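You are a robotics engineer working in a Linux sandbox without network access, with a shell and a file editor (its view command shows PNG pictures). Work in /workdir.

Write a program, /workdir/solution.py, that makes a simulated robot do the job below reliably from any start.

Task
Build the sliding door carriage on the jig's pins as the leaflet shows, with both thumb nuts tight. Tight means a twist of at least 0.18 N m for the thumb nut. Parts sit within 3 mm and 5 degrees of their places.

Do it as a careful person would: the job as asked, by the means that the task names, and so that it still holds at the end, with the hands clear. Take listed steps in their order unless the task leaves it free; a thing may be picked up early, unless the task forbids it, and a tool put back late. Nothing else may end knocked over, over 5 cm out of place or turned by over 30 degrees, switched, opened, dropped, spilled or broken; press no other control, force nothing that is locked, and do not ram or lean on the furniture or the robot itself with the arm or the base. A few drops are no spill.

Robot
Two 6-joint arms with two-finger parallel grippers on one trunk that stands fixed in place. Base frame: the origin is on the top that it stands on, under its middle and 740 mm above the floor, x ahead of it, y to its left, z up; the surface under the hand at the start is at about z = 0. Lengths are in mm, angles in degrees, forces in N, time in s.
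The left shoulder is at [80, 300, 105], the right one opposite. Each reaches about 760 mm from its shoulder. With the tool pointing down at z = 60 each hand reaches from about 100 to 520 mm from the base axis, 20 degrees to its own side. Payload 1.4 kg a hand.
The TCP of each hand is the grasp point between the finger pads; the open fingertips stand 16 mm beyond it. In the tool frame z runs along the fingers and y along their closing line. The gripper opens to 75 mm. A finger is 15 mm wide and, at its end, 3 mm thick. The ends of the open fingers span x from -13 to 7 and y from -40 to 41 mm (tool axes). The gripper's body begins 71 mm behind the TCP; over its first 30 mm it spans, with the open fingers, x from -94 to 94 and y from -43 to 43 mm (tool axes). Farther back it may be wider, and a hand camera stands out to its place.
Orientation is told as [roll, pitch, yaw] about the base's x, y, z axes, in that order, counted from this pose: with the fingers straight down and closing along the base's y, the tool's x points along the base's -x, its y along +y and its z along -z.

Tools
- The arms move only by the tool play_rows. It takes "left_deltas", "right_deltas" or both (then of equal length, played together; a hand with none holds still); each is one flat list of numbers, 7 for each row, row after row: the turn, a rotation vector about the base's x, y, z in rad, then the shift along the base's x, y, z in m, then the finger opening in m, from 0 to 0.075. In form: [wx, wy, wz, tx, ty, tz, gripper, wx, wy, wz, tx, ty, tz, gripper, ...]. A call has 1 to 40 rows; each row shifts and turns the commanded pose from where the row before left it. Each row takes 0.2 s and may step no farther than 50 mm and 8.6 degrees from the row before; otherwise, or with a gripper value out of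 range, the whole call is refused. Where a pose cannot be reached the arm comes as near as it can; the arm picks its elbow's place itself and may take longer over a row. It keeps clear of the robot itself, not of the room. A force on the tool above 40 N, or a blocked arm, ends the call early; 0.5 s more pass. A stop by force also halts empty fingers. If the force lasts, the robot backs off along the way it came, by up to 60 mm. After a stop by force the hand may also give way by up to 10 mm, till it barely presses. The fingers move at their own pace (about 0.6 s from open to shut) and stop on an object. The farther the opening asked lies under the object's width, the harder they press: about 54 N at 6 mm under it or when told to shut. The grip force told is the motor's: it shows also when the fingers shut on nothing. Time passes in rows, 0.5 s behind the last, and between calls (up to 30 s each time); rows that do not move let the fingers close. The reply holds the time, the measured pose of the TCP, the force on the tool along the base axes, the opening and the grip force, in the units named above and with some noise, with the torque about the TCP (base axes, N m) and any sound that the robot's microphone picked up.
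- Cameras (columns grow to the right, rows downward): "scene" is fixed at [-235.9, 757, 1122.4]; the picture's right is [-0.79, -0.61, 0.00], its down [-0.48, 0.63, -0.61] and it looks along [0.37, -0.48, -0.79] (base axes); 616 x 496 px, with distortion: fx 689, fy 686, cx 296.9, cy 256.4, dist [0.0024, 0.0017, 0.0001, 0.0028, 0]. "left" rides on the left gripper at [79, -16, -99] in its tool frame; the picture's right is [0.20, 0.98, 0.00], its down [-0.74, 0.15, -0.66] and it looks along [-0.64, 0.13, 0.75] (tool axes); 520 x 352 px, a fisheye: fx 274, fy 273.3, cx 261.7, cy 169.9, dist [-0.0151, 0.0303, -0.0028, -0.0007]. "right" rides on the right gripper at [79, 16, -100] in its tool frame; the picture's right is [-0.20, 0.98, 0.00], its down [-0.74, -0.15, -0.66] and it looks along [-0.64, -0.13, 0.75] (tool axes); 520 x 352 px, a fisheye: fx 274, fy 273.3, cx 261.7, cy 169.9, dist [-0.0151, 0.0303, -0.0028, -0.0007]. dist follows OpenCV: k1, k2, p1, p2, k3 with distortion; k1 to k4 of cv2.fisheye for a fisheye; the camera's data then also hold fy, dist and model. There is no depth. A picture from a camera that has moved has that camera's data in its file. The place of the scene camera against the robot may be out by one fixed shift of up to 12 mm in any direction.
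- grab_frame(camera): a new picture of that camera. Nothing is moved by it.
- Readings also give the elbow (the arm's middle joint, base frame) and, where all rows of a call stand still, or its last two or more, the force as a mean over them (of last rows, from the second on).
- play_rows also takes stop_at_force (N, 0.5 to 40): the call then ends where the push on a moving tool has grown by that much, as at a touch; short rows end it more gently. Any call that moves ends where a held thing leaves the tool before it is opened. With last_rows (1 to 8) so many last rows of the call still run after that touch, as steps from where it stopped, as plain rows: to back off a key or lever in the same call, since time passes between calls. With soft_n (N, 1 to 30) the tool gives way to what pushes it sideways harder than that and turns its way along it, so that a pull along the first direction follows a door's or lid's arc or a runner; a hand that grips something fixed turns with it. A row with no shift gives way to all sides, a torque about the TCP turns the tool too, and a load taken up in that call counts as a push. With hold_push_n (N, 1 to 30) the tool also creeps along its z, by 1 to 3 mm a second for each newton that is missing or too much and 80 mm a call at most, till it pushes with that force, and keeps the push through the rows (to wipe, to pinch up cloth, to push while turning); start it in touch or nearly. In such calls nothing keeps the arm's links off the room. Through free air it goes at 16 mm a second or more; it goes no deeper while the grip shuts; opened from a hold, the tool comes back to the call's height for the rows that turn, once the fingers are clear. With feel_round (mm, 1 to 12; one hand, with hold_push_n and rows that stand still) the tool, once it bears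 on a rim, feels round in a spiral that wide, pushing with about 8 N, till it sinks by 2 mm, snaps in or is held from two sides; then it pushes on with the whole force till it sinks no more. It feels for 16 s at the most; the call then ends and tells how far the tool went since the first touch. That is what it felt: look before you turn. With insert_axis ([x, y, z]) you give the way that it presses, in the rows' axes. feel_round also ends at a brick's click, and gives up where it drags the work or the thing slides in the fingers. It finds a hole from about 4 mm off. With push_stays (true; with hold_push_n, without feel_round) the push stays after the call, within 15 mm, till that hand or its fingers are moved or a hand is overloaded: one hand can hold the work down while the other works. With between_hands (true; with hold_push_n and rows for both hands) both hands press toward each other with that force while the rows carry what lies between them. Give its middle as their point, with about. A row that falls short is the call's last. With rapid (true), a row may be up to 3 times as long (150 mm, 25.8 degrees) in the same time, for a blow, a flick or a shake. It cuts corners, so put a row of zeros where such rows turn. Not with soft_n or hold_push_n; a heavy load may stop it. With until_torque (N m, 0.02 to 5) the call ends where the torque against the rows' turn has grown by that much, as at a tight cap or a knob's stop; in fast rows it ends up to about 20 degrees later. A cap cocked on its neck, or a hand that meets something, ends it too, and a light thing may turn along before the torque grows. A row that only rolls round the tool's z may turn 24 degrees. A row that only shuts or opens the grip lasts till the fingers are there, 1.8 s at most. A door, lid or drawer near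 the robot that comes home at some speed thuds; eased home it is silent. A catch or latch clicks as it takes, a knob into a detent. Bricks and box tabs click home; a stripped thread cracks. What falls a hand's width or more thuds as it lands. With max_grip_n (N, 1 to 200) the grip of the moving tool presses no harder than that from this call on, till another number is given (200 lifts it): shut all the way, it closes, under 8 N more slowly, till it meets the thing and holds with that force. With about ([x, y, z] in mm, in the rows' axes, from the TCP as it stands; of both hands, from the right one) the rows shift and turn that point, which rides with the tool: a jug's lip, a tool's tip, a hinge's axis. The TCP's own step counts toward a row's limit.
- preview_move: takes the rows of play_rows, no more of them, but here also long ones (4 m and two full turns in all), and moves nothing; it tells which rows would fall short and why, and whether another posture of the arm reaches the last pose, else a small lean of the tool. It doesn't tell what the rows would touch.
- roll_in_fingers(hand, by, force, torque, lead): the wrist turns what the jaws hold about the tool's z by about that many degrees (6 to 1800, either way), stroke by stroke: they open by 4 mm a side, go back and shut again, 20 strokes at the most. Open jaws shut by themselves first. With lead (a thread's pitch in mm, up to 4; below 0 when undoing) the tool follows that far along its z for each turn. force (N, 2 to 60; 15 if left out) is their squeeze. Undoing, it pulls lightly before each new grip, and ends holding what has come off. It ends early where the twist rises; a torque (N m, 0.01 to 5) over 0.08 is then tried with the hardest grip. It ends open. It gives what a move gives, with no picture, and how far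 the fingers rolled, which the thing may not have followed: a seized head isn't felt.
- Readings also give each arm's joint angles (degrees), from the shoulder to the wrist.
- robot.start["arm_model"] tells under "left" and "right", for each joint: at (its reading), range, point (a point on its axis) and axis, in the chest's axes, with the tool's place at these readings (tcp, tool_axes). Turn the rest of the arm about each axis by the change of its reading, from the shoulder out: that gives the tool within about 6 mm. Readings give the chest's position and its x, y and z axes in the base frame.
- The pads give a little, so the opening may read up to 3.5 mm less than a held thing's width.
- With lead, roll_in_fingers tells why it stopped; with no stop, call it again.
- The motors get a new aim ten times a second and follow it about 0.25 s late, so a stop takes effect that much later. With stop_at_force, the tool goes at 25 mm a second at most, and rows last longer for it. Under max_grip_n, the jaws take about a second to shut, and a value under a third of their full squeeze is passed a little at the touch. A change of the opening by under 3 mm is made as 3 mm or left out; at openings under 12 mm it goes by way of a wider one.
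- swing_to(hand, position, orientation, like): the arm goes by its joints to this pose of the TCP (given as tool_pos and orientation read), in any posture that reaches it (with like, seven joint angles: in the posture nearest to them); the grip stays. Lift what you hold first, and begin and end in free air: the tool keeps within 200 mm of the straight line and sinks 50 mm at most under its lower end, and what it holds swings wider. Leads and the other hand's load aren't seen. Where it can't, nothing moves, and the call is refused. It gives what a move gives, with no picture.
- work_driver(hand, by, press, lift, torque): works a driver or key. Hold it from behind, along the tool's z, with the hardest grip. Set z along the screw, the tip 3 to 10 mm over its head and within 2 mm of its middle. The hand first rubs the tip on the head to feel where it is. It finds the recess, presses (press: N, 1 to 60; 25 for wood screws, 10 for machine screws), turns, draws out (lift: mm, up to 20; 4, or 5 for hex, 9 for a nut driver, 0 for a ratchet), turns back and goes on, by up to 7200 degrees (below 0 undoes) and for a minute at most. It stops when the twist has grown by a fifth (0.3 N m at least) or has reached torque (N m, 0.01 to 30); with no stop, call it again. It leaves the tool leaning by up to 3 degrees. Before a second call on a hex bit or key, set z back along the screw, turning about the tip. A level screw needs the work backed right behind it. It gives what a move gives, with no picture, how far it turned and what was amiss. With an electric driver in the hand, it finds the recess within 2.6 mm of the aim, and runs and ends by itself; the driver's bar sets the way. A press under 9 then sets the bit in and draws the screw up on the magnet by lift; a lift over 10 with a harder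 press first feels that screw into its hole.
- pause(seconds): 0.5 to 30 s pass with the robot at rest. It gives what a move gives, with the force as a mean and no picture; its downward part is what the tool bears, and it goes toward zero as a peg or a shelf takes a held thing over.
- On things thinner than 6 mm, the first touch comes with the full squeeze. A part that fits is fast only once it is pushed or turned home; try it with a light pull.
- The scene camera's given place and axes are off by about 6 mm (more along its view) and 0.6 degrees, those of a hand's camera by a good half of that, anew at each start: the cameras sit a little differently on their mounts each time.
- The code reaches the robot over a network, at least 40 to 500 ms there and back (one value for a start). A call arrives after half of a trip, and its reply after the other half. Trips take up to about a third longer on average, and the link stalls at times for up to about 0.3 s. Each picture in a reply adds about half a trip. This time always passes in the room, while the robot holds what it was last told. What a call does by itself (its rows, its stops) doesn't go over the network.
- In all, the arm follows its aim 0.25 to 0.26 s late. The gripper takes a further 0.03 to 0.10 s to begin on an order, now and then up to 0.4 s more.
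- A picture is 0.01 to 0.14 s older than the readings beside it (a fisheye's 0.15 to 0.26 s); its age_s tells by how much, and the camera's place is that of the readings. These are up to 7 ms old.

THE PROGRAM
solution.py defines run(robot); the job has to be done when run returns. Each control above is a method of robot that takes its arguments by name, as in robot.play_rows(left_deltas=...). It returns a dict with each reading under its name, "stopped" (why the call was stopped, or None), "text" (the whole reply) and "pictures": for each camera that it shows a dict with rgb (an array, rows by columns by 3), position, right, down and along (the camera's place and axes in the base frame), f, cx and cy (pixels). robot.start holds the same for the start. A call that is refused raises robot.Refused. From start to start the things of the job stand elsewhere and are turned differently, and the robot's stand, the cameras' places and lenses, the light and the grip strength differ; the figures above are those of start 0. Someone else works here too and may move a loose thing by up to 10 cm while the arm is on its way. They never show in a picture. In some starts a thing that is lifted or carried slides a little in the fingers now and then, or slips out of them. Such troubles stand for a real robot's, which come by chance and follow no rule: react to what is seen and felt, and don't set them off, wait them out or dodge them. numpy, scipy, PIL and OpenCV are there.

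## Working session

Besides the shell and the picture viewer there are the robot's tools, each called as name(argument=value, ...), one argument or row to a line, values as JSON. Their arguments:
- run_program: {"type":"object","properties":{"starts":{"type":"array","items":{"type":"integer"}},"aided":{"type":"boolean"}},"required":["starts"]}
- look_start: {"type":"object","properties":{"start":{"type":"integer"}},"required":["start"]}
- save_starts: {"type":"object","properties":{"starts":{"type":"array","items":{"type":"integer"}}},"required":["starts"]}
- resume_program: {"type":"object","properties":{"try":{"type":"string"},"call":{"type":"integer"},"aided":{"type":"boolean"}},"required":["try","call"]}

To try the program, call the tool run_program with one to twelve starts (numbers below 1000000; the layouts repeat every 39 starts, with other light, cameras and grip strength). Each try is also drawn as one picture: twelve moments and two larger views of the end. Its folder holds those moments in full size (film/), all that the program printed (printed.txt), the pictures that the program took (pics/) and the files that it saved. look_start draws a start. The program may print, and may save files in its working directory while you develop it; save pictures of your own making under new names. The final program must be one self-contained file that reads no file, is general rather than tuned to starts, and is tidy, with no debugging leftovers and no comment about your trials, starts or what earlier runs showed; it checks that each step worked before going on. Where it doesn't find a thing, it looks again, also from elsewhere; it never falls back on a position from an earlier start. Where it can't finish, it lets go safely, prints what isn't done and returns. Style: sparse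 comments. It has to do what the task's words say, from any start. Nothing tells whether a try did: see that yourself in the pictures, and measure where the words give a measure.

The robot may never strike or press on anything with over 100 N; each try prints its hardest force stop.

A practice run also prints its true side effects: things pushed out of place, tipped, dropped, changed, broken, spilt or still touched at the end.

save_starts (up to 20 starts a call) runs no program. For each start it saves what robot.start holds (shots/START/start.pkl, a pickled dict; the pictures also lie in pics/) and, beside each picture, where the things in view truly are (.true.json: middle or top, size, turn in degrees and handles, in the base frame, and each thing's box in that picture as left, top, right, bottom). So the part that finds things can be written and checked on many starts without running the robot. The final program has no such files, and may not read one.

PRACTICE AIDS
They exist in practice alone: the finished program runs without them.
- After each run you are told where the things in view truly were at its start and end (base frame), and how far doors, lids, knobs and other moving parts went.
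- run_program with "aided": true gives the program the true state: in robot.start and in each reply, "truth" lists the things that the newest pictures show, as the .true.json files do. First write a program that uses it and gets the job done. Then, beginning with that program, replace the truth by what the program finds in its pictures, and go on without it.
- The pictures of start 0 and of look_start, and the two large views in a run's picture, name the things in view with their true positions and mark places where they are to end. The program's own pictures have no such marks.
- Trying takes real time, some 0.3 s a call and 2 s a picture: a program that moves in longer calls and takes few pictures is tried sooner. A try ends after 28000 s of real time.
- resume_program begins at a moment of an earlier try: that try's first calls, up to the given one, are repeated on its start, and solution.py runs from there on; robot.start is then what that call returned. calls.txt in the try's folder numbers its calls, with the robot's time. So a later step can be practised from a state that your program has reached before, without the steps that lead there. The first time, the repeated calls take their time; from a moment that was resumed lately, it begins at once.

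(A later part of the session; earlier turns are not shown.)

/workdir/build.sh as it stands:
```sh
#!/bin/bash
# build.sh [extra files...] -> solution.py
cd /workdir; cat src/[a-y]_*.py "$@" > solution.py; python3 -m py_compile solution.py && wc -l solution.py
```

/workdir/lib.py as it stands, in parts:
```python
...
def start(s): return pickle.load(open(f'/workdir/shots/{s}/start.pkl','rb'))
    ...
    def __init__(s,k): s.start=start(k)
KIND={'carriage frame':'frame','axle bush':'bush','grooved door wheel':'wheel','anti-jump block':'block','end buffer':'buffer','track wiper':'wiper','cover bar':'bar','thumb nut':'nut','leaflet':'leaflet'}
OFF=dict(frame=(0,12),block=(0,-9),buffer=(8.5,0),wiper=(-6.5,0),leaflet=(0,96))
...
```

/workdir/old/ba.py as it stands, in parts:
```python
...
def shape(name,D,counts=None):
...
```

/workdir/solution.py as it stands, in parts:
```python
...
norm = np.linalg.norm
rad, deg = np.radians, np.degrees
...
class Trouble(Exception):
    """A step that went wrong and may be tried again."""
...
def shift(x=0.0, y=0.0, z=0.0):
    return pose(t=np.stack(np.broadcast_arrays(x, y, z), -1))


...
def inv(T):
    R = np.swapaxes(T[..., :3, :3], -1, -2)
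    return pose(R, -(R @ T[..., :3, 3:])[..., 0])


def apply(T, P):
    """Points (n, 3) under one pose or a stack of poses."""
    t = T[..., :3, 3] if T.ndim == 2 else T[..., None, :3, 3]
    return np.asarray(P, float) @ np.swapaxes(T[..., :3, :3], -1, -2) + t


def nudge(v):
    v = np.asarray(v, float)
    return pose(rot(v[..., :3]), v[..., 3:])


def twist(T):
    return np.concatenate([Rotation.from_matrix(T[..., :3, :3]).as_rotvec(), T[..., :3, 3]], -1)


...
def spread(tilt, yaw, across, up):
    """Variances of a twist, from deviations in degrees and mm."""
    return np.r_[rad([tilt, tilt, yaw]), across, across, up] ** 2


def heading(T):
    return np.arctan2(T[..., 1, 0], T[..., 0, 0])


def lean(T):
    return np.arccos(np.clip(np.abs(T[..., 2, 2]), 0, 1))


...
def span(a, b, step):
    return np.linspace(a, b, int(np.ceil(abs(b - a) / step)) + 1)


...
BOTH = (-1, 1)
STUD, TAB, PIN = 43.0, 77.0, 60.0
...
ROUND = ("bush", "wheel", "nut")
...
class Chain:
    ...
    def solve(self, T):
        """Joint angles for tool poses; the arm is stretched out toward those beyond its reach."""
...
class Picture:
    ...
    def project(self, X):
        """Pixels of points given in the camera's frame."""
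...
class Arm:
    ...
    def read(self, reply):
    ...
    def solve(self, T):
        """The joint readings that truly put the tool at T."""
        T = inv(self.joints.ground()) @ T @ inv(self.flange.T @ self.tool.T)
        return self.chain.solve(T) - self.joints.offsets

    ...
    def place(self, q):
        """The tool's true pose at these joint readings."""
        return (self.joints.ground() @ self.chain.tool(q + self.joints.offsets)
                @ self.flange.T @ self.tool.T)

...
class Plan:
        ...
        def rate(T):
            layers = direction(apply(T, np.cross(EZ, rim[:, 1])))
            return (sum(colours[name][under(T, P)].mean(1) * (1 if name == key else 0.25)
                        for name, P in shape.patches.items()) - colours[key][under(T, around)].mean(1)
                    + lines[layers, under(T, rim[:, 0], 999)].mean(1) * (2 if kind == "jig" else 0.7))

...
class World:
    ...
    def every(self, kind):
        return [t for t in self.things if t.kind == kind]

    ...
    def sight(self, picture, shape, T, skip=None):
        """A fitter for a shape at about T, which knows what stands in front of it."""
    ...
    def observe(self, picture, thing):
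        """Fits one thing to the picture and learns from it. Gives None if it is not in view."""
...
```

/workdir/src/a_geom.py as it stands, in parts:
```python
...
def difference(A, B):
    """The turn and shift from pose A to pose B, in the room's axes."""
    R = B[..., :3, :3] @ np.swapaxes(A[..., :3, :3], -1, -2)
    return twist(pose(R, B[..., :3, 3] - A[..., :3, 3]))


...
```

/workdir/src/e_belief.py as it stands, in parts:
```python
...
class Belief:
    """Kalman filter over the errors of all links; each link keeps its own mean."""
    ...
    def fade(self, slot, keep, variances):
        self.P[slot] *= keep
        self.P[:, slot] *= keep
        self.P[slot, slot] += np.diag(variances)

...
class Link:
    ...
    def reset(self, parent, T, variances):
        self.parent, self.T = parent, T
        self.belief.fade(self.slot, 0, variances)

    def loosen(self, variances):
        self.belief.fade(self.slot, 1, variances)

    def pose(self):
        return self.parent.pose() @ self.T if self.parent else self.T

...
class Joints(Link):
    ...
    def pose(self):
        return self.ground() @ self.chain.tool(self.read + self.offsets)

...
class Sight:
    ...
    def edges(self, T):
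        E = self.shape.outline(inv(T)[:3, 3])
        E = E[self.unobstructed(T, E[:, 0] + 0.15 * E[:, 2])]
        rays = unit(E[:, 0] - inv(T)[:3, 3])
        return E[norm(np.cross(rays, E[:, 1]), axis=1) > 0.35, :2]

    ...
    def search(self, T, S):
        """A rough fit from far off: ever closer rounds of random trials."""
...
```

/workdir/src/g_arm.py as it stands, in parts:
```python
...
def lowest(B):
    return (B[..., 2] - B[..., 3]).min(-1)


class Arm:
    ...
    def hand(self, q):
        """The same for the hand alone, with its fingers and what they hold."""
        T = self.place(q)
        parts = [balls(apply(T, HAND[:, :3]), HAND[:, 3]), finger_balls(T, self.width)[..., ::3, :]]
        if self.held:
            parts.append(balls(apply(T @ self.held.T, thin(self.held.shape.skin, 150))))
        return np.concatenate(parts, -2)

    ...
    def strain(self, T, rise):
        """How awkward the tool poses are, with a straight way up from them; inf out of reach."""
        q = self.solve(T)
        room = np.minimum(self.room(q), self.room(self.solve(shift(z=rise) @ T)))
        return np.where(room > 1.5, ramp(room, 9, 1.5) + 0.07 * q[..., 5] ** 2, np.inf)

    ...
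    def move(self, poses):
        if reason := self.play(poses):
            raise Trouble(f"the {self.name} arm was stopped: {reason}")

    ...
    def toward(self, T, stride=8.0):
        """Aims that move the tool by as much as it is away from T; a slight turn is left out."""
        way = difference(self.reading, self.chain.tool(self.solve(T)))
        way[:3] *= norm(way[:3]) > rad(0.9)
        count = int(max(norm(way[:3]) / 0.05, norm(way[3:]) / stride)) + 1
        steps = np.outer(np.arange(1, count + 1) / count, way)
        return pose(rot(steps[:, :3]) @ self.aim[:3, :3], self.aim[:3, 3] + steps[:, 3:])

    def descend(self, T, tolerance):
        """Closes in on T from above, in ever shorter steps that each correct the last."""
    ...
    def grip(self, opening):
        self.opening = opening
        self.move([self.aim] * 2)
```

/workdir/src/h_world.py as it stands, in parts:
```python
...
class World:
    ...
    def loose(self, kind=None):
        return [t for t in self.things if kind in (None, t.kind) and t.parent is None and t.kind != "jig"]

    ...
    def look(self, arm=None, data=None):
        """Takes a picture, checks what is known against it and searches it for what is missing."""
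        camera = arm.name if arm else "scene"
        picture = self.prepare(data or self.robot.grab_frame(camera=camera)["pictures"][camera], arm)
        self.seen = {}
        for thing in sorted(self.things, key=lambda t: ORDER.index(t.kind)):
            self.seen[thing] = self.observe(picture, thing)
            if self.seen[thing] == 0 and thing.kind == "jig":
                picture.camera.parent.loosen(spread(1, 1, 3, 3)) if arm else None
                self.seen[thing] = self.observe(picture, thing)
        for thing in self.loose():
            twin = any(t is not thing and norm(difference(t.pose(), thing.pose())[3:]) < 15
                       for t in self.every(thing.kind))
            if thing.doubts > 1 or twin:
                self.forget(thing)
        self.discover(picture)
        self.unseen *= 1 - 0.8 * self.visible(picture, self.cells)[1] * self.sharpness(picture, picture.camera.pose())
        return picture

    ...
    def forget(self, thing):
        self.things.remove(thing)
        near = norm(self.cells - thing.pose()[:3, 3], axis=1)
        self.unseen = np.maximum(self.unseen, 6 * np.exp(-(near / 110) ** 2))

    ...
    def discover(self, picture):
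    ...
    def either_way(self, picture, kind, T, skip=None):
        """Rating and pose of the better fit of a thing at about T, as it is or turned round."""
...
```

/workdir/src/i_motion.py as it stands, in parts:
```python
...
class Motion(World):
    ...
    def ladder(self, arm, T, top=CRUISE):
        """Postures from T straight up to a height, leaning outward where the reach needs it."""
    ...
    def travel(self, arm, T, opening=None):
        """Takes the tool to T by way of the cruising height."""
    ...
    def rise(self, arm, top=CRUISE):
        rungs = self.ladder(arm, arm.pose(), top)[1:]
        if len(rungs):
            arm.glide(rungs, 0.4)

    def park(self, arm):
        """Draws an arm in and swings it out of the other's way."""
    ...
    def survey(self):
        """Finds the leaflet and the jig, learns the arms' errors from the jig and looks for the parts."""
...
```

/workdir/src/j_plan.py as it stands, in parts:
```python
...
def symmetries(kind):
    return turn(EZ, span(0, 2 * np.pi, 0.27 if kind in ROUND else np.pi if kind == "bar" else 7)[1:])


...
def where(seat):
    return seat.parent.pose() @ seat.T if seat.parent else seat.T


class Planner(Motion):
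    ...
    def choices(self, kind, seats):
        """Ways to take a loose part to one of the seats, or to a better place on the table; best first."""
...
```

```bash
cd /workdir; python3 - <<'E'
s=open('src/e_belief.py').read()
s=s.replace("self.P[slot, slot] += np.diag(variances)","self.P[slot, slot] += np.diag(variances) if np.ndim(variances) == 1 else variances")
open('src/e_belief.py','w').write(s)
E
cat > src/k_job.py <<'E'
# ---------------------------------------------------------------- the job

# The leaflet's steps: the frame's place on the jig, then the other parts' places on the frame.
STEPS = {
    "frame": [(0, -11.2, 18)],
    "bush": [(s * STUD, 0, 8) for s in BOTH],
    "wheel": [(s * STUD, 0, 11) for s in BOTH],
    "block": [(0, 0, 8)],
    "wiper": [(-TAB, 0, 8)],
    "buffer": [(TAB, 0, 8)],
    "bar": [(0, 0, 27)],
    "nut": [(s * STUD, 0, 32) for s in BOTH],
}


def in_grip(T, pivot, twist_, slide, aside):
    """Covariance of a part at T in the tool: it is held square to the pads but may move along them."""
    closing = np.outer(T[1, :3], T[1, :3])
    along = np.eye(3) - closing
    return np.block([[rad(pivot) ** 2 * closing + rad(twist_) ** 2 * along, np.zeros((3, 3))],
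                     [np.zeros((3, 3)), aside ** 2 * closing + slide ** 2 * along]])


class Job(Planner):
    def build(self):
        self.survey()
        for kind in STEPS:
            self.step(kind)
        for arm in self.arms:
            self.park(arm)

    def open_seats(self, kind):
        parent = self.every("jig" if kind == "frame" else "frame")[0]
        return [Seat(parent, shift(*p)) for p in STEPS[kind]
                if not any(t.parent is parent and norm(t.T[:3, 3] - p) < 20 for t in self.every(kind))]

    def step(self, kind):
        for _ in range(10):
            if not (seats := self.open_seats(kind)):
                return
            try:
                self.put(self.take(kind, seats))
            except Trouble as trouble:
                print(f"{kind}: {trouble}")
                raise
        raise Trouble(f"the {kind} is not fitted")

    def take(self, kind, seats):
        """Picks up a part for one of the seats, after two looks at it from close by."""
        last = None
        for _ in range(8):
            if not self.loose(kind):
                self.search([kind], 20)
            choice = next(iter(self.choices(kind, seats)), None)
            if not choice:
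                raise Trouble("it is not found within reach")
            arm, thing = choice.arm, choice.thing
            T = thing.pose() @ choice.grasp
            close = last == (arm, thing) and norm(difference(arm.pose(), T)[3:5]) < 25
            top = apply(thing.pose(), thing.shape.skin)[:, 2].max()
            self.travel(arm, arm.place(self.ladder(arm, T, top + 8 if close else max(top + 20, 55))[-1]),
                        choice.opening)
            before = thing.pose()
            picture = self.look(arm)
            last = (arm, thing) if self.confirm(picture, thing) else None
            if last and close and norm(twist(inv(before) @ thing.pose()) * [0, 0, 30, 1, 1, 1]) < 4:
                self.seize(choice)
                return choice
        raise Trouble("it does not come into plain view")

    def confirm(self, picture, thing):
        """Whether the picture shows the part where and as it is thought to lie."""
        if thing in self.things:
            T = inv(picture.camera.pose()) @ thing.pose()
            if not self.seen[thing]:
                self.forget(thing)
            elif thing.kind in ROUND or (inv(T) @ self.either_way(picture, thing.kind, T, thing)[1])[0, 0] > 0:
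                return True
            else:
                self.forget(thing)
            self.discover(picture)
        return False

    def seize(self, choice):
        arm, thing = choice.arm, choice.thing
        T = thing.pose() @ choice.grasp
        arm.descend(T, 0.8)
        arm.grip(max(choice.width - 8, 0))
        if not -5 < arm.width - choice.width < 2:
            raise Trouble("the grip missed")
        held = nudge(twist(inv(arm.pose()) @ T) * [0, 1, 0, 1, 0, 1]) @ inv(choice.grasp)
        thing.reset(arm.tool, held, in_grip(held, 1.5, 0.7, 0.6, 0.3))
        arm.held = thing
        self.rise(arm)
        self.check_load(arm)

    def check_load(self, arm):
        """Looks at the held part and at what lies around it."""
        thing = arm.held
        thing.loosen(in_grip(thing.T, 0.4, 0.1, 0.1, 0.02))
        picture = self.look(arm)
        if not self.seen[thing]:
            thing.loosen(in_grip(thing.T, 10, 2, 4, 0.5))
            if not self.observe(picture, thing):
                raise Trouble("it is not in the hand as it should be")

    def put(self, choice):
        arm, thing, seat = choice.arm, choice.thing, choice.seat
        meet, free = HEIGHTS[thing.kind] if seat.parent else (0, 15)
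        turns = symmetries(thing.kind)
        cost, opening = self.rate(arm, where(seat) @ turns @ inv(thing.T), choice.width, free, thing)
        best = cost.argmin()
        if np.isinf(cost[best]):
            raise Trouble("it cannot be set down as it is held")
        seat = Seat(seat.parent, seat.T @ turns[best])

        def target(height):
            return shift(z=height) @ where(seat) @ inv(thing.T)

        self.travel(arm, arm.place(self.ladder(arm, target(free), lowest(arm.hand(arm.solve(target(free)))) + 10)[-1]))
        if seat.parent:
            self.check_load(arm)
            arm.descend(target(meet + 6), 1.0)
            self.check_load(arm)
            self.insert(arm, target, meet)
        if thing.kind == "nut" and seat.parent:
            self.screw(arm, seat)
        else:
            self.press_home(arm, target)
        arm.grip(opening[best])
        arm.held = None
        thing.reset(seat.parent, seat.T, spread(1, 0 if thing.kind in ROUND else 2.5, 1.0, 0.7))
        self.rise(arm, 70)
        self.look(arm)
        if not self.seen[thing]:
            raise Trouble("it is not seen in its place")

    def insert(self, arm, target, meet):
        """Gets the held part started on its peg."""
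        def height():
            return difference(target(0), arm.pose())[5]

        for attempt in range(4):
            arm.descend(target(meet + 2), 0.35)
            if arm.held.kind == "nut":
                return
            arm.move(arm.toward(target(meet - 5), 3))
            for radius in (1.5, 2.5, 3.5):
                if height() < meet - 2.5:
                    return
                angles = span(0, 2 * np.pi, 0.8)
                arm.move([*shift(radius * np.cos(angles), radius * np.sin(angles)) @ arm.aim, arm.aim])
            if height() < meet - 2.5:
                return
            self.check_load(arm)
            arm.move(shift(z=[4, 8, 12]) @ arm.aim)
            self.check_load(arm)
        raise Trouble("it does not go onto its peg")

    def press_home(self, arm, target):
        """Lowers the held part until it bears on its seat, and eases off."""
        for _ in range(12):
            height = difference(target(0), arm.pose())[5]
            step = max(0.7 * height, 3)
            arm.move(arm.toward(shift(z=-step) @ arm.pose(), 5))
            if height - difference(target(0), arm.pose())[5] < 0.25 * step or height < -4:
                break
        arm.move([shift(z=3) @ arm.aim])

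    def screw(self, arm, seat):
        raise Trouble("no screwing yet")


def run(robot):
    job = Job(robot)
    try:
        job.build()
    except Trouble as trouble:
        print(f"Not done: {trouble}")
E
cat > exp/dev.py <<'E'


# ======== development wrapper
import pickle,sys,types,time,os,traceback,io
np.set_printoptions(linewidth=200,suppress=True,precision=2)
_m=types.ModuleType('sol'); sys.modules['sol']=_m
for _k,_v in list(globals().items()):
    if isinstance(_v,type) and _v.__module__==Trouble.__dict__.get('_om',Belief.__dict__.get('_om',__name__)) or _k in('Seat','Choice'): setattr(_m,_k,_v)
for _k,_v in vars(_m).items():
    if isinstance(_v,type): _v.__module__='sol'
KIND={'carriage frame':'frame','axle bush':'bush','grooved door wheel':'wheel','anti-jump block':'block','end buffer':'buffer','track wiper':'wiper','cover bar':'bar','thumb nut':'nut','leaflet':'leaflet'}
class Proxy:
    def __init__(s,r): s.r=r; s.start=r.start; s.Refused=r.Refused; s.n=0; s.t=r.start['time']; s.f=open('log.txt','w'); s.npic=0; s.truth=r.start.get('truth'); s.last=r.start
    def log(s,*a): print('%4d %5.0f %4.0f'%(s.n,s.t,time.process_time()),*a,file=s.f,flush=True)
    def __getattr__(s,k):
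        f=getattr(s.r,k)
        def g(**kw):
            r=f(**kw); s.n+=1; s.t=r.get('time',s.t); s.truth=r.get('truth',s.truth); s.npic+=k=='grab_frame'
            if 'time' in r: s.last=r
            if r['stopped'] or 'short' in r['text'] or 'out of reach' in r['text']: s.log('   STOP',k,r['stopped'],[l[:200] for l in r['text'].split('\n') if 'reach' in l or 'short' in l])
            snd=[l for l in r['text'].split('\n') if 'sound' in l or 'heard' in l]
            if snd: s.log('   SOUND',snd)
            return r
        return g
R=None
def _draw(w,p,s=1.5):
    a=p.rgb[...,::-1].copy(); a[p.hidden>0]=a[p.hidden>0]*.8+[40,0,30]
    a=cv2.resize(a.clip(0,255).astype(np.uint8),None,fx=s,fy=s,interpolation=cv2.INTER_CUBIC)
    for t in w.things:
        T=inv(p.camera.pose())@t.pose(); E=w.sight(p,t.shape,T,t).edges(T)
        for u,v in p.project(apply(T,E[:,0])): cv2.circle(a,(int(((u+.5)*s-.5)*8),int(((v+.5)*s-.5)*8)),5,(0,255,0) if w.seen.get(t) else (0,0,255),-1,cv2.LINE_AA,3)
    return cv2.rotate(a,cv2.ROTATE_180) if p.fisheye else a
def _wrap(C,name,after=None,before=None):
    f=getattr(C,name)
    def g(s,*a,**k):
        if before: before(s,*a,**k)
        r=f(s,*a,**k)
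        if after: after(s,r,*a,**k)
        return r
    setattr(C,name,g)
def _look(w,p,arm=None,data=None):
    R.log('look',arm.name[0] if arm else 's',' '.join('%s:%.2f'%(t.kind[:3],v) for t,v in w.seen.items() if v is not None),'held %s'%(np.r_[deg(difference(arm.held.T0,arm.held.T)[:3]),difference(arm.held.T0,arm.held.T)[3:]]) if arm and arm.held and hasattr(arm.held,'T0') else '')
    cv2.imwrite('L%04d.jpg'%R.n,_draw(w,p))
_wrap(World,'look',_look)
_wrap(World,'plant',lambda w,r,k,p,T:R.log('  plant',k,[t.pose()[:3,3].round() for t in w.every(k)][-1],'%.0f'%deg(heading(w.every(k)[-1].pose()))))
_wrap(World,'forget',before=lambda w,t:R.log('  forget',t.kind,t.pose()[:3,3].round(),t.doubts))
_wrap(Planner,'choices',lambda w,r,k,seats:R.log('plan',k,*(['%.2f'%r[0].cost,r[0].arm.name,r[0].thing.pose()[:3,3].round(1),'tilt %.0f w%.0f/%.0f'%(deg(lean(r[0].grasp)),r[0].width,r[0].opening),'seat' if r[0].seat.parent else 'RELAY',r[0].seat.T[:3,3].round()] if r else ['none'])))
def _t0(w,arm):
    if not hasattr(arm.held,'T0') or arm.held.T0_for is not arm.held.parent: arm.held.T0=arm.held.T.copy(); arm.held.T0_for=arm.held.parent
_wrap(Job,'check_load',before=_t0)
def _grip(a,r,o):
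    R.log('  grip %.1f -> %.1f'%(o,a.width),a.force,R.last[a.name+'_grasp_force'])
    if a.held: a.held.T0_for=None
_wrap(Arm,'grip',_grip)
TARGET=[None]
def _play(a,r,poses,**k):
    if TARGET[0] and a.held: R.log('    at',difference(TARGET[0](0),a.pose())[3:],'lag',difference(a.aim,a.reading)[3:],'F',a.force,'w',a.width,len(poses))
_wrap(Arm,'play',_play)
_wrap(Job,'insert',before=lambda w,arm,t,m:(R.log('insert',arm.held.kind,m),TARGET.__setitem__(0,t)))
_wrap(Job,'press_home',lambda *a:TARGET.__setitem__(0,None),lambda w,arm,t:(R.log('home'),TARGET.__setitem__(0,t)))
_wrap(Arm,'descend',lambda a,r,T,tol:R.log('  descended',deg(difference(T,a.pose())[:3]),difference(T,a.pose())[3:]))
_wrap(Job,'put',lambda w,r,c:R.log('PUT',c.thing.kind,c.thing.T[:3,3],'tilt %.1f yaw %.1f'%(deg(lean(c.thing.T)),deg(heading(c.thing.T)))))
def checkpoint(w,tag):
    w.robot=None
    for a in w.arms: a.robot=None; a.lens._ridges={}; a.lens.rgb=a.lens.light=None
    pickle.dump(w,open('cp_%s_%d.pkl'%(tag,R.n),'wb')); attach(w); R.log('CHECKPOINT',tag)
def attach(w):
    w.robot=R
    for a in w.arms: a.robot=R
_wrap(Job,'step',before=lambda w,k:checkpoint(w,k))
RESUME=None
_run=run
def run(robot):
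    global R
    R=Proxy(robot)
    try:
        if RESUME:
            w=pickle.load(open(RESUME[0],'rb')); attach(w); R.n=int(RESUME[0].split('_')[-1][:-4]); RESUME[1](w)
        else: _run(R)
    except Exception:
        R.log(traceback.format_exc()); print(traceback.format_exc()[-600:])
    R.log('END pics',R.npic)
E
./build.sh exp/dev.py; python3 -c "
import solution,sys; print([k for k in vars(sys.modules['sol']) if k[0]!='_'])"
```

```text
1758 solution.py
['Trouble', 'Shape', 'Chain', 'Picture', 'Belief', 'Link', 'Joints', 'Thing', 'Sight', 'Arm', 'Plan', 'World', 'Motion', 'Choice', 'Seat', 'Planner', 'Job']
```

```bash
cd /workdir; wc -l src/* exp/dev.py
```

```text
  136 src/a_geom.py
  156 src/b_shapes.py
   70 src/c_chain.py
  177 src/d_picture.py
  203 src/e_belief.py
   53 src/f_hand.py
  169 src/g_arm.py
  273 src/h_world.py
  162 src/i_motion.py
   98 src/j_plan.py
  179 src/k_job.py
   82 exp/dev.py
 1758 total
```

run_program(
  starts=[2,4],
  aided=true,
)

```text
start 2: the program ran to its end; ended at 412 s after 318 calls; force stops 0; side effects: rc nut0 is still touched; picture: runs/009_start2/film.png
truly, at the start (base frame, mm): carriage frame middle [161.0, 649.0, 22.0], turned 115.0 degrees; axle bush middle [176.0, 278.0, 10.0], turned -34.0 degrees; grooved door wheel middle [574.0, 505.0, 8.0], turned -53.0 degrees; axle bush middle [437.0, 118.0, 10.0], turned -69.0 degrees; grooved door wheel middle [482.0, 248.0, 8.0], turned 83.0 degrees; anti-jump block middle [360.0, 31.0, 9.0], turned -95.0 degrees; end buffer middle [456.0, -38.0, 9.0], turned -89.0 degrees; track wiper middle [270.0, 369.0, 9.0], turned 85.0 degrees; cover bar middle [153.0, 2.0, 9.0], turned -150.0 degrees; thumb nut middle [461.0, 376.0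, 8.0], turned 170.0 degrees; thumb nut middle [291.0, 190.0, 8.0], turned 0.0 degrees; leaflet middle [663.0, 187.0, 133.0], turned -78.0 degrees
truly, at the end (base frame, mm): carriage frame middle [382.0, 270.0, 40.0], turned -90.0 degrees; grooved door wheel middle [371.0, 312.0, 36.0], turned -38.0 degrees; grooved door wheel middle [370.0, 228.0, 36.0], turned 50.0 degrees; anti-jump block middle [361.0, 270.0, 35.0], turned -90.0 degrees; end buffer middle [370.0, 184.0, 35.0], turned -90.0 degrees; track wiper middle [371.0, 353.0, 35.0], turned -90.0 degrees; cover bar middle [370.0, 270.0, 54.0], turned -91.0 degrees; thumb nut middle [369.0, 227.0, 73.0], turned 125.0 degrees; thumb nut middle [291.0, 190.0, 8.0], turned 0.0 degrees; leaflet middle [663.0, 187.0, 133.0], turned -78.0 degrees
nut: no screwing yet
Not done: no screwing yet

start 4: the program ran to its end; ended at 296 s after 170 calls; force stops 0; side effects: none; picture: runs/009_start4/film.png
truly, at the start (base frame, mm): carriage frame middle [222.0, -151.0, 22.0], turned 60.0 degrees; axle bush middle [460.0, -18.0, 10.0], turned 3.0 degrees; grooved door wheel middle [533.0, 176.0, 8.0], turned -68.0 degrees; axle bush middle [457.0, -80.0, 10.0], turned -89.0 degrees; grooved door wheel middle [237.0, -304.0, 8.0], turned -91.0 degrees; anti-jump block middle [356.0, -553.0, 9.0], turned 77.0 degrees; end buffer middle [448.0, -325.0, 9.0], turned 146.0 degrees; track wiper middle [233.0, 300.0, 9.0], turned -92.0 degrees; cover bar middle [510.0, -485.0, 9.0], turned 177.0 degrees; thumb nut middle [308.0, 61.0, 8.0], turned -8.0 degrees; thumb nut middle [469.0, -163.0, 8.0], turned 149.0 degrees; leaflet middle [608.0, -89.0, 133.0], turned -89.0 degrees; taped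 screw carton middle [750.0, 410.0, 30.0], turned -84.0 degrees
truly, at the end (base frame, mm): carriage frame middle [382.0, -129.0, 40.0], turned -90.0 degrees; axle bush middle [460.0, -18.0, 10.0], turned 3.0 degrees; grooved door wheel middle [533.0, 176.0, 8.0], turned -68.0 degrees; axle bush middle [457.0, -80.0, 10.0], turned -89.0 degrees; grooved door wheel middle [237.0, -304.0, 8.0], turned -91.0 degrees; anti-jump block middle [356.0, -553.0, 9.0], turned 77.0 degrees; end buffer middle [448.0, -325.0, 9.0], turned 146.0 degrees; track wiper middle [233.0, 300.0, 9.0], turned -92.0 degrees; cover bar middle [510.0, -485.0, 9.0], turned 177.0 degrees; thumb nut middle [308.0, 61.0, 8.0], turned -8.0 degrees; thumb nut middle [469.0, -163.0, 8.0], turned 149.0 degrees
bush: it is not found within reach
Not done: it is not found within reach
```

```bash
cd /workdir; cut -c1-170 runs/009_start2/log.txt | head -150
```

```text
   0     0    1   plant leaflet [565. 170.   0.] -77
   0     0    2   plant jig [374. 273.  -0.] -90
   0     0    2   plant bar [147.   5.  -1.] -150
   0     0    2   plant block [364.  33.  -0.] -94
   0     0    3   plant wiper [264. 379.  -0.] 84
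   0     0    3   plant buffer [451. -27.  -0.] -89
   0     0    3   plant wheel [476. 251.  -0.] -0
   0     0    3   plant nut [285. 193.  -0.] 0
   0     0    3   plant nut [-82. 590.   0.] -0
   0     0    3   plant bush [170. 282.   0.] -0
   0     0    3   plant bush [432. 121.  -0.] 0
   0     0    3 look s lea:0.90 jig:0.82 bar:0.83 blo:0.92 wip:0.86 buf:0.89 whe:0.80 nut:0.70 bus:0.54 bus:0.58 
   7    15    4   plant wheel [567. 507.  -0.] 0
   7    15    4 look s jig:0.87 bar:0.83 blo:0.92 wip:0.86 buf:0.89 whe:0.70 nut:0.70 bus:0.53 bus:0.58 res:0.88 lea:0.93 whe:0.83 
  10    21    5 look l jig:0.85 blo:0.92 wip:0.89 buf:0.82 whe:0.87 whe:0.91 nut:0.58 bus:0.60 res:0.94 lea:0.98 
  12    25    5 look l jig:0.88 wip:0.78 whe:0.78 res:0.94 lea:0.92 
  14    30    6 look l jig:0.90 blo:0.94 buf:0.82 whe:0.88 whe:0.72 nut:0.47 bus:0.62 res:0.94 lea:0.86 
  19    44    7   plant frame [167. 658.  -0.] 116
  19    44    7 look r jig:0.87 blo:0.93 wip:0.71 buf:0.90 whe:0.86 nut:0.67 bus:0.62 bus:0.74 res:0.85 lea:0.99 fra:0.87 
  21    48    7 look r jig:0.86 whe:0.85 whe:0.85 nut:0.60 bus:0.63 bus:0.68 lea:0.98 
  23    54    7 look r jig:0.88 blo:0.94 wip:0.79 buf:0.89 whe:0.88 whe:0.85 nut:0.52 bus:0.61 res:0.86 lea:0.97 
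  23    54    8 CHECKPOINT frame
  23    54    8 plan frame 0.31 left [167.5 658.1  -0.2] tilt 0 w52/68 seat [  0. -11.  18.]
  28    64    8 look l fra:0.82 nut:0.00 
  28    64    8 plan frame 0.24 left [167.4 657.6   0.8] tilt 0 w52/68 seat [  0. -11.  18.]
  30    66    8   forget nut [-82. 590.   0.] 2
  30    66    8 look l fra:0.81 nut:0.00 
  34    70    8   descended [-0.02 -0.35  0.22] [-0.55 -0.17 -0.06]
  35    72    8   grip 44.0 -> 51.5 [-0.3 -0.5  1.5] 57.1
  37    75    8 look l fra:0.80 held [-0.49  0.05  0.24  0.07  0.2  -0.46]
  40    88    9 look l jig:0.94 fra:0.74 bar:0.92 whe:0.81 nut:0.51 bus:0.71 bus:0.64 lea:0.96 held [-0.46  0.12  0.18  0.2   0.15 -0.74]
  42    90    9   descended [-0.18  0.32 -0.12] [-0.48 -0.69  0.06]
  43    90    9 look l jig:0.97 fra:0.76 bar:0.90 whe:0.81 nut:0.64 bus:0.62 bus:0.62 lea:0.95 held [-0.45  0.15  0.18  0.27  0.13 -0.86]
  43    90    9 insert frame 14
  44    92    9     at [ 0.38 -0.6  18.52] lag [-1.55 -3.14  0.16] F [ 0.2 -0.7 -2. ] w 51.5 1
  45    92    9     at [ 0.29 -0.2  16.62] lag [-1.23 -3.47  0.81] F [ 0.2 -0.4 -1.2] w 51.5 1
  46    93    9     at [-0.1  -0.1  16.12] lag [-1.31 -3.6   0.97] F [-0.5 -0.6 -2. ] w 51.5 1
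  46    93    9   descended [-0.06  0.37 -0.26] [-0.1  -0.1   0.12]
  47    94    9     at [1.23 0.67 9.94] lag [-0.03 -3.06  1.92] F [ 0.2  0.  -1.9] w 51.5 3
  47    94    9 home
  48    95    9     at [0.88 1.02 2.63] lag [-0.35 -2.83  1.56] F [-0.2 -0.5 -2.2] w 51.5 2
  49    96    9     at [0.9  0.85 0.24] lag [-0.29 -3.08  2.16] F [0.  0.1 0.6] w 51.5 1
  50    97    9     at [ 1.    0.85 -0.06] lag [-0.14 -3.13  4.85] F [0.5 0.  0.3] w 51.5 1
  51    98    9     at [0.8  0.75 0.14] lag [-0.34 -3.23  2.05] F [ 0.4  0.  -1.7] w 51.5 1
  52    99    9   grip 62.0 -> 61.4 [-0.5  0.3  0.1] 0.1
  54   101    9 look l jig:0.87 fra:0.79 bar:0.92 blo:0.93 whe:0.78 nut:0.47 bus:0.80 bus:0.60 lea:0.87 
  54   101   10 PUT frame [ -0.2  -10.38  18.28] tilt 0.2 yaw -0.4
  54   101   10 CHECKPOINT bush
  54   101   10 plan bush 0.18 left [435.7 119.6  -0. ] tilt 0 w14/30 seat [43.  0.  8.]
  56   105   11 look l jig:0.98 blo:0.97 buf:0.94 whe:0.82 bus:0.64 lea:0.95 
  56   105   11 plan bush 0.09 left [435.7 119.6  -0. ] tilt 0 w14/30 seat [43.  0.  8.]
  58   108   11 look l jig:0.95 blo:0.97 buf:0.93 whe:0.85 bus:0.69 
  61   111   11   descended [ 0.02 -0.29  0.35] [ 0.18 -0.07  0.36]
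  62   112   11   grip 6.0 -> 12.6 [1.  0.3 1.4] 42.1
  64   115   12 look l jig:0.98 blo:0.97 buf:0.94 whe:0.80 bus:0.71 res:0.74 lea:0.96 held [ 0.05 -1.37  0.   -0.29  0.09  0.19]
  66   119   12 look l jig:0.94 fra:0.87 blo:0.94 buf:0.87 whe:0.83 bus:0.54 held [ 0.02 -1.57 -0.   -0.32  0.1   0.24]
  68   121   12   descended [-0.05 -0.47 -0.48] [-0.12 -0.05  0.61]
  69   121   12 look l jig:0.92 fra:0.90 blo:0.94 buf:0.91 whe:0.89 bus:0.61 held [-0.02 -1.59 -0.   -0.34  0.08  0.28]
  69   121   12 insert bush 36
  70   122   12     at [-0.17 -0.02 39.62] lag [-0.28 -0.71  1.08] F [ 0.3  0.5 -0.4] w 12.6 1
  71   123   12     at [-0.27  0.08 38.24] lag [-0.56 -0.73  1.26] F [ 0.5 -0.7 -0.5] w 12.6 1
  71   123   12   descended [-0.06 -0.77 -0.35] [-0.27  0.08  0.24]
  72   124   12     at [-0.03 -0.72 32.67] lag [-0.61 -1.55  2.87] F [ 1.7 -0.5  0.3] w 12.6 3
  72   124   12 home
  73   126   12     at [0.26 0.59 9.31] lag [-0.29 -0.37  2.34] F [0.5 0.3 0.2] w 12.6 5
  74   127   12     at [0.3  0.22 3.11] lag [-0.25 -0.78  2.65] F [ 0.2 -0.4  0.6] w 12.6 2
  75   128   12     at [0.31 0.34 0.12] lag [-0.23 -0.68  2.65] F [0.4 0.1 0.4] w 12.6 1
  76   128   12     at [ 0.11  0.46 -1.17] lag [-0.42 -0.58  4.35] F [ 0.  -0.3  2.8] w 12.6 1
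  77   129   12     at [ 0.22  0.36 -1.38] lag [-0.3  -0.69  7.15] F [1.  0.2 4.7] w 12.6 1
  78   130   12     at [ 0.02  0.36 -0.98] lag [-0.5  -0.69  4.55] F [0.7 0.1 1.9] w 12.6 1
  79   131   12   grip 30.0 -> 29.8 [ 0.2 -0.1  0.4] 0.1
  81   133   13 look l jig:0.90 fra:0.86 blo:0.95 buf:0.92 whe:0.85 bus:0.73 
  81   133   13 PUT bush [43.36 -0.7   8.  ] tilt 0.3 yaw 120.0
  81   133   13 plan bush 0.77 left [173.2 279.   -0. ] tilt 12 w14/30 seat [-43.   0.   8.]
  84   138   13 look l jig:0.88 fra:0.92 whe:0.68 nut:0.63 bus:0.59 bus:0.79 
  84   138   13 plan bush 0.67 left [173.2 279.1  -0. ] tilt 12 w14/30 seat [-43.   0.   8.]
  87   140   14 look l jig:0.85 fra:0.91 whe:0.71 nut:0.64 bus:0.68 bus:0.56 
  90   144   14   descended [0.47 0.05 0.3 ] [0.3  0.16 0.31]
  91   145   14   grip 6.0 -> 12.6 [-0.8  0.8  1.2] 52.5
  93   147   14 look l jig:0.90 fra:0.90 whe:0.77 whe:0.86 nut:0.56 bus:0.77 bus:0.77 held [ 0.04 -0.21  0.01  0.11  0.12  0.01]
  96   151   14   plant nut [459. 379.  -0.] -0
  96   151   14 look l jig:0.91 fra:0.70 wip:0.90 whe:0.71 bus:0.67 res:0.85 nut:0.67 held [ 0.05 -0.17  0.01  0.11  0.16 -0.01]
 100   154   14   descended [ 0.35  0.34 -0.  ] [-0.85 -0.47 -1.59]
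 101   154   15 look l jig:0.90 fra:0.71 wip:0.86 whe:0.71 nut:0.62 bus:0.71 res:0.86 held [ 0.03 -0.2   0.01  0.11  0.17  0.02]
 101   154   15 insert bush 36
 102   156   15     at [ 0.57 -0.04 39.05] lag [-0.31  0.89  0.7 ] F [-0.9  0.4  0. ] w 12.6 1
 103   156   15     at [ 0.47 -0.04 39.15] lag [0.11 0.82 1.78] F [-0.2  0.5 -0.8] w 12.6 1
 104   157   15     at [ 0.98  0.06 38.16] lag [1.02 0.86 1.86] F [ 0.2  0.2 -0.5] w 12.6 1
 105   158   15     at [-0.64  0.12 36.98] lag [0.43 0.99 0.75] F [ 1.3 -0.1  0.8] w 12.6 1
 106   159   15     at [-0.29 -0.7  36.8 ] lag [0.15 0.28 0.48] F [0.3 0.2 0. ] w 12.6 1
 107   159   15     at [-0.51  0.1  36.81] lag [-0.42  0.35  0.42] F [ 0.   0.  -0.3] w 12.6 1
 108   160   15     at [-0.1  -0.3  37.21] lag [-0.58  0.01  0.75] F [-1.1 -0.9 -0.9] w 12.6 1
 108   160   15   descended [ 0.35  0.36 -0.14] [-0.1  -0.3  -0.79]
 109   161   15     at [ 1.06 -0.24 33.81] lag [ 0.5  -0.24  3.48] F [1.1 0.1 0.8] w 12.6 3
 110   164   15     at [ 0.62  0.04 31.74] lag [0.1  0.06 1.38] F [-0.2 -0.2  0. ] w 12.6 10
 110   164   15 home
 111   166   15     at [ 0.31  0.27 12.23] lag [-0.13  0.28  4.08] F [ 0.7 -0.3  0. ] w 12.6 5
 112   166   15     at [0.24 0.43 4.24] lag [-0.18  0.44  4.64] F [-0.2  1.1  0.1] w 12.6 2
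 113   167   15     at [ 0.06  0.51 -0.66] lag [-0.38  0.52  2.74] F [0.7 0.2 1.2] w 12.6 1
 114   168   15     at [ 0.46  0.41 -0.97] lag [0.02 0.39 5.44] F [-1.   1.1  3.4] w 12.6 1
 115   169   15     at [ 0.06  0.41 -0.57] lag [-0.38  0.39  2.84] F [-0.4  0.7  1. ] w 12.6 1
 116   170   15   grip 30.0 -> 29.8 [-0.5 -0.3  0. ] 0.1
 118   172   15 look l jig:0.94 fra:0.74 wip:0.85 whe:0.73 bus:0.59 
 118   172   15 PUT bush [-42.17   0.25   7.88] tilt 0.2 yaw 90.0
 118   172   15 CHECKPOINT wheel
 118   172   15 plan wheel 0.16 left [480.5 251.   -0.1] tilt 0 w44/60 seat [43.  0. 11.]
 120   176   16 look l jig:0.87 fra:0.79 whe:0.68 whe:0.80 nut:0.57 bus:0.69 lea:0.96 
 120   176   16 plan wheel 0.11 left [480.6 251.   -0.1] tilt 0 w44/60 seat [43.  0. 11.]
 122   179   16 look l jig:0.90 whe:0.00 whe:0.84 nut:0.61 lea:0.96 
 122   179   17   forget wheel [481. 251.  -0.] 1
 122   179   17   plant wheel [495. 170.   0.] 0
 122   179   17 plan wheel 0.18 left [495.5 169.8   0. ] tilt 8 w44/60 seat [43.  0. 11.]
 124   182   17 look l jig:0.94 buf:0.95 whe:0.76 lea:0.97 
 124   182   18 plan wheel 0.18 left [495.2 170.8   0. ] tilt 8 w44/60 seat [43.  0. 11.]
 126   185   18 look l jig:0.97 whe:0.70 lea:0.95 
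 129   188   18   descended [ 0.01  0.17 -0.43] [-0.7   0.21 -0.1 ]
 130   189   18   grip 36.0 -> 42.6 [-0.4  0.2 -0.5] 51.4
 132   192   19 look l buf:0.94 whe:0.74 nut:0.52 lea:0.97 held [-0.26 -1.15  0.04 -0.34  0.15  0.34]
 134   195   19 look l jig:0.93 fra:0.86 blo:0.94 whe:0.72 nut:0.46 nut:0.83 bus:0.70 bus:0.71 res:0.88 lea:0.97 held [-0.21 -1.21  0.03 -0.45  0.18  0.42]
 138   198   19   descended [ 0.18 -0.36 -0.12] [ 0.73 -0.16 -0.87]
 139   198   19 look l jig:0.90 fra:0.87 blo:0.94 whe:0.70 nut:0.47 nut:0.73 bus:0.81 bus:0.47 res:0.88 lea:0.98 held [-0.19 -1.31  0.03 -0.58  0.2   0.54]
 139   198   19 insert wheel 16
 140   200   19     at [-0.1  -0.62 17.81] lag [ 0.74 -1.19  3.  ] F [ 1.1 -0.5  0.4] w 42.6 1
 141   200   19     at [ 0.13  0.2  17.22] lag [ 0.84 -1.1   2.36] F [-1.  -0.6  0.2] w 42.6 1
 141   200   19   descended [ 0.1  -0.46 -0.16] [ 0.13  0.2  -0.78]
 142   202   19     at [ 0.21  0.83 11.72] lag [ 1.05 -0.41  3.02] F [-0.2  0.1  0.2] w 42.6 3
 142   202   19 home
 143   202   19     at [0.44 0.31 3.69] lag [ 1.24 -1.02  3.21] F [-0.4 -0.7 -0.5] w 42.6 2
 144   203   19     at [-0.01  0.26  0.78] lag [ 0.79 -1.14  3.31] F [-0.1 -0.4  0. ] w 42.6 1
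 145   204   19     at [ 0.62  0.6  -1.72] lag [ 1.43 -0.85  3.8 ] F [ 0.3 -1.4 -1.1] w 42.6 1
 146   205   19     at [ 0.44  0.12 -2.82] lag [ 1.27 -1.36  5.7 ] F [-0.1  0.1  3.6] w 42.6 1
 147   206   19     at [ 0.53  0.53 -3.02] lag [ 1.42 -0.97  8.5 ] F [0.6 0.2 5.9] w 42.6 1
 148   206   19     at [ 0.53  0.63 -2.82] lag [ 1.42 -0.87  5.7 ] F [-0.7  0.1  2.7] w 42.6 1
 149   208   19   grip 60.0 -> 59.5 [ 0.2 -1.4  0.5] 0.0
 151   210   19 look l jig:0.88 fra:0.84 blo:0.94 whe:0.74 nut:0.47 nut:0.82 bus:0.73 res:0.88 lea:0.97 
 151   210   19 PUT wheel [42.19 -0.43 10.04] tilt 0.3 yaw 60.0
 151   210   20 plan wheel 1.24 left [571.4 508.1  -0. ] tilt 29 w44/60 seat [-43.   0.  11.]
 154   216   20 look l whe:0.61 
 154   216   20 plan wheel 1.15 left [571.3 508.7  -0. ] tilt 29 w44/60 seat [-43.   0.  11.]
 156   218   20 look l whe:0.58 
 159   221   20   descended [ 0.15 -0.13  0.07] [-0.27  0.65  0.6 ]
 160   222   20   grip 36.0 -> 42.6 [1.  0.4 0.7] 46.1
 162   225   20 look l whe:0.72 held [ 0.01  0.35 -0.01 -0.93  0.11 -0.89]
 164   229   20 look l jig:0.90 fra:0.83 wip:0.93 whe:0.73 whe:0.78 bus:0.76 res:0.90 lea:0.98 held [ 0.02  0.43 -0.01 -1.1   0.2  -0.78]
 167   232   20   descended [-0.19 -0.19 -0.01] [ 0.07 -0.15  0.3 ]
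 168   232   21 look l jig:0.90 fra:0.83 wip:0.83 whe:0.69 whe:0.78 bus:0.53 res:0.92 lea:0.98 held [ 0.06  0.57 -0.03 -1.3   0.25 -0.64]
 168   232   21 insert wheel 16
 169   233   21     at [ 0.77 -0.25 18.77] lag [ 0.6  -0.22  1.95] F [0.1 0.5 0. ] w 42.6 1
 170   234   21     at [-0.54  0.58 16.85] lag [0.05 0.4  0.87] F [ 0.9 -0.2  0.5] w 42.6 1
 171   235   21     at [-0.52  0.08 16.86] lag [-0.49  0.46  0.93] F [-0.6  0.2  0.4] w 42.6 1
```

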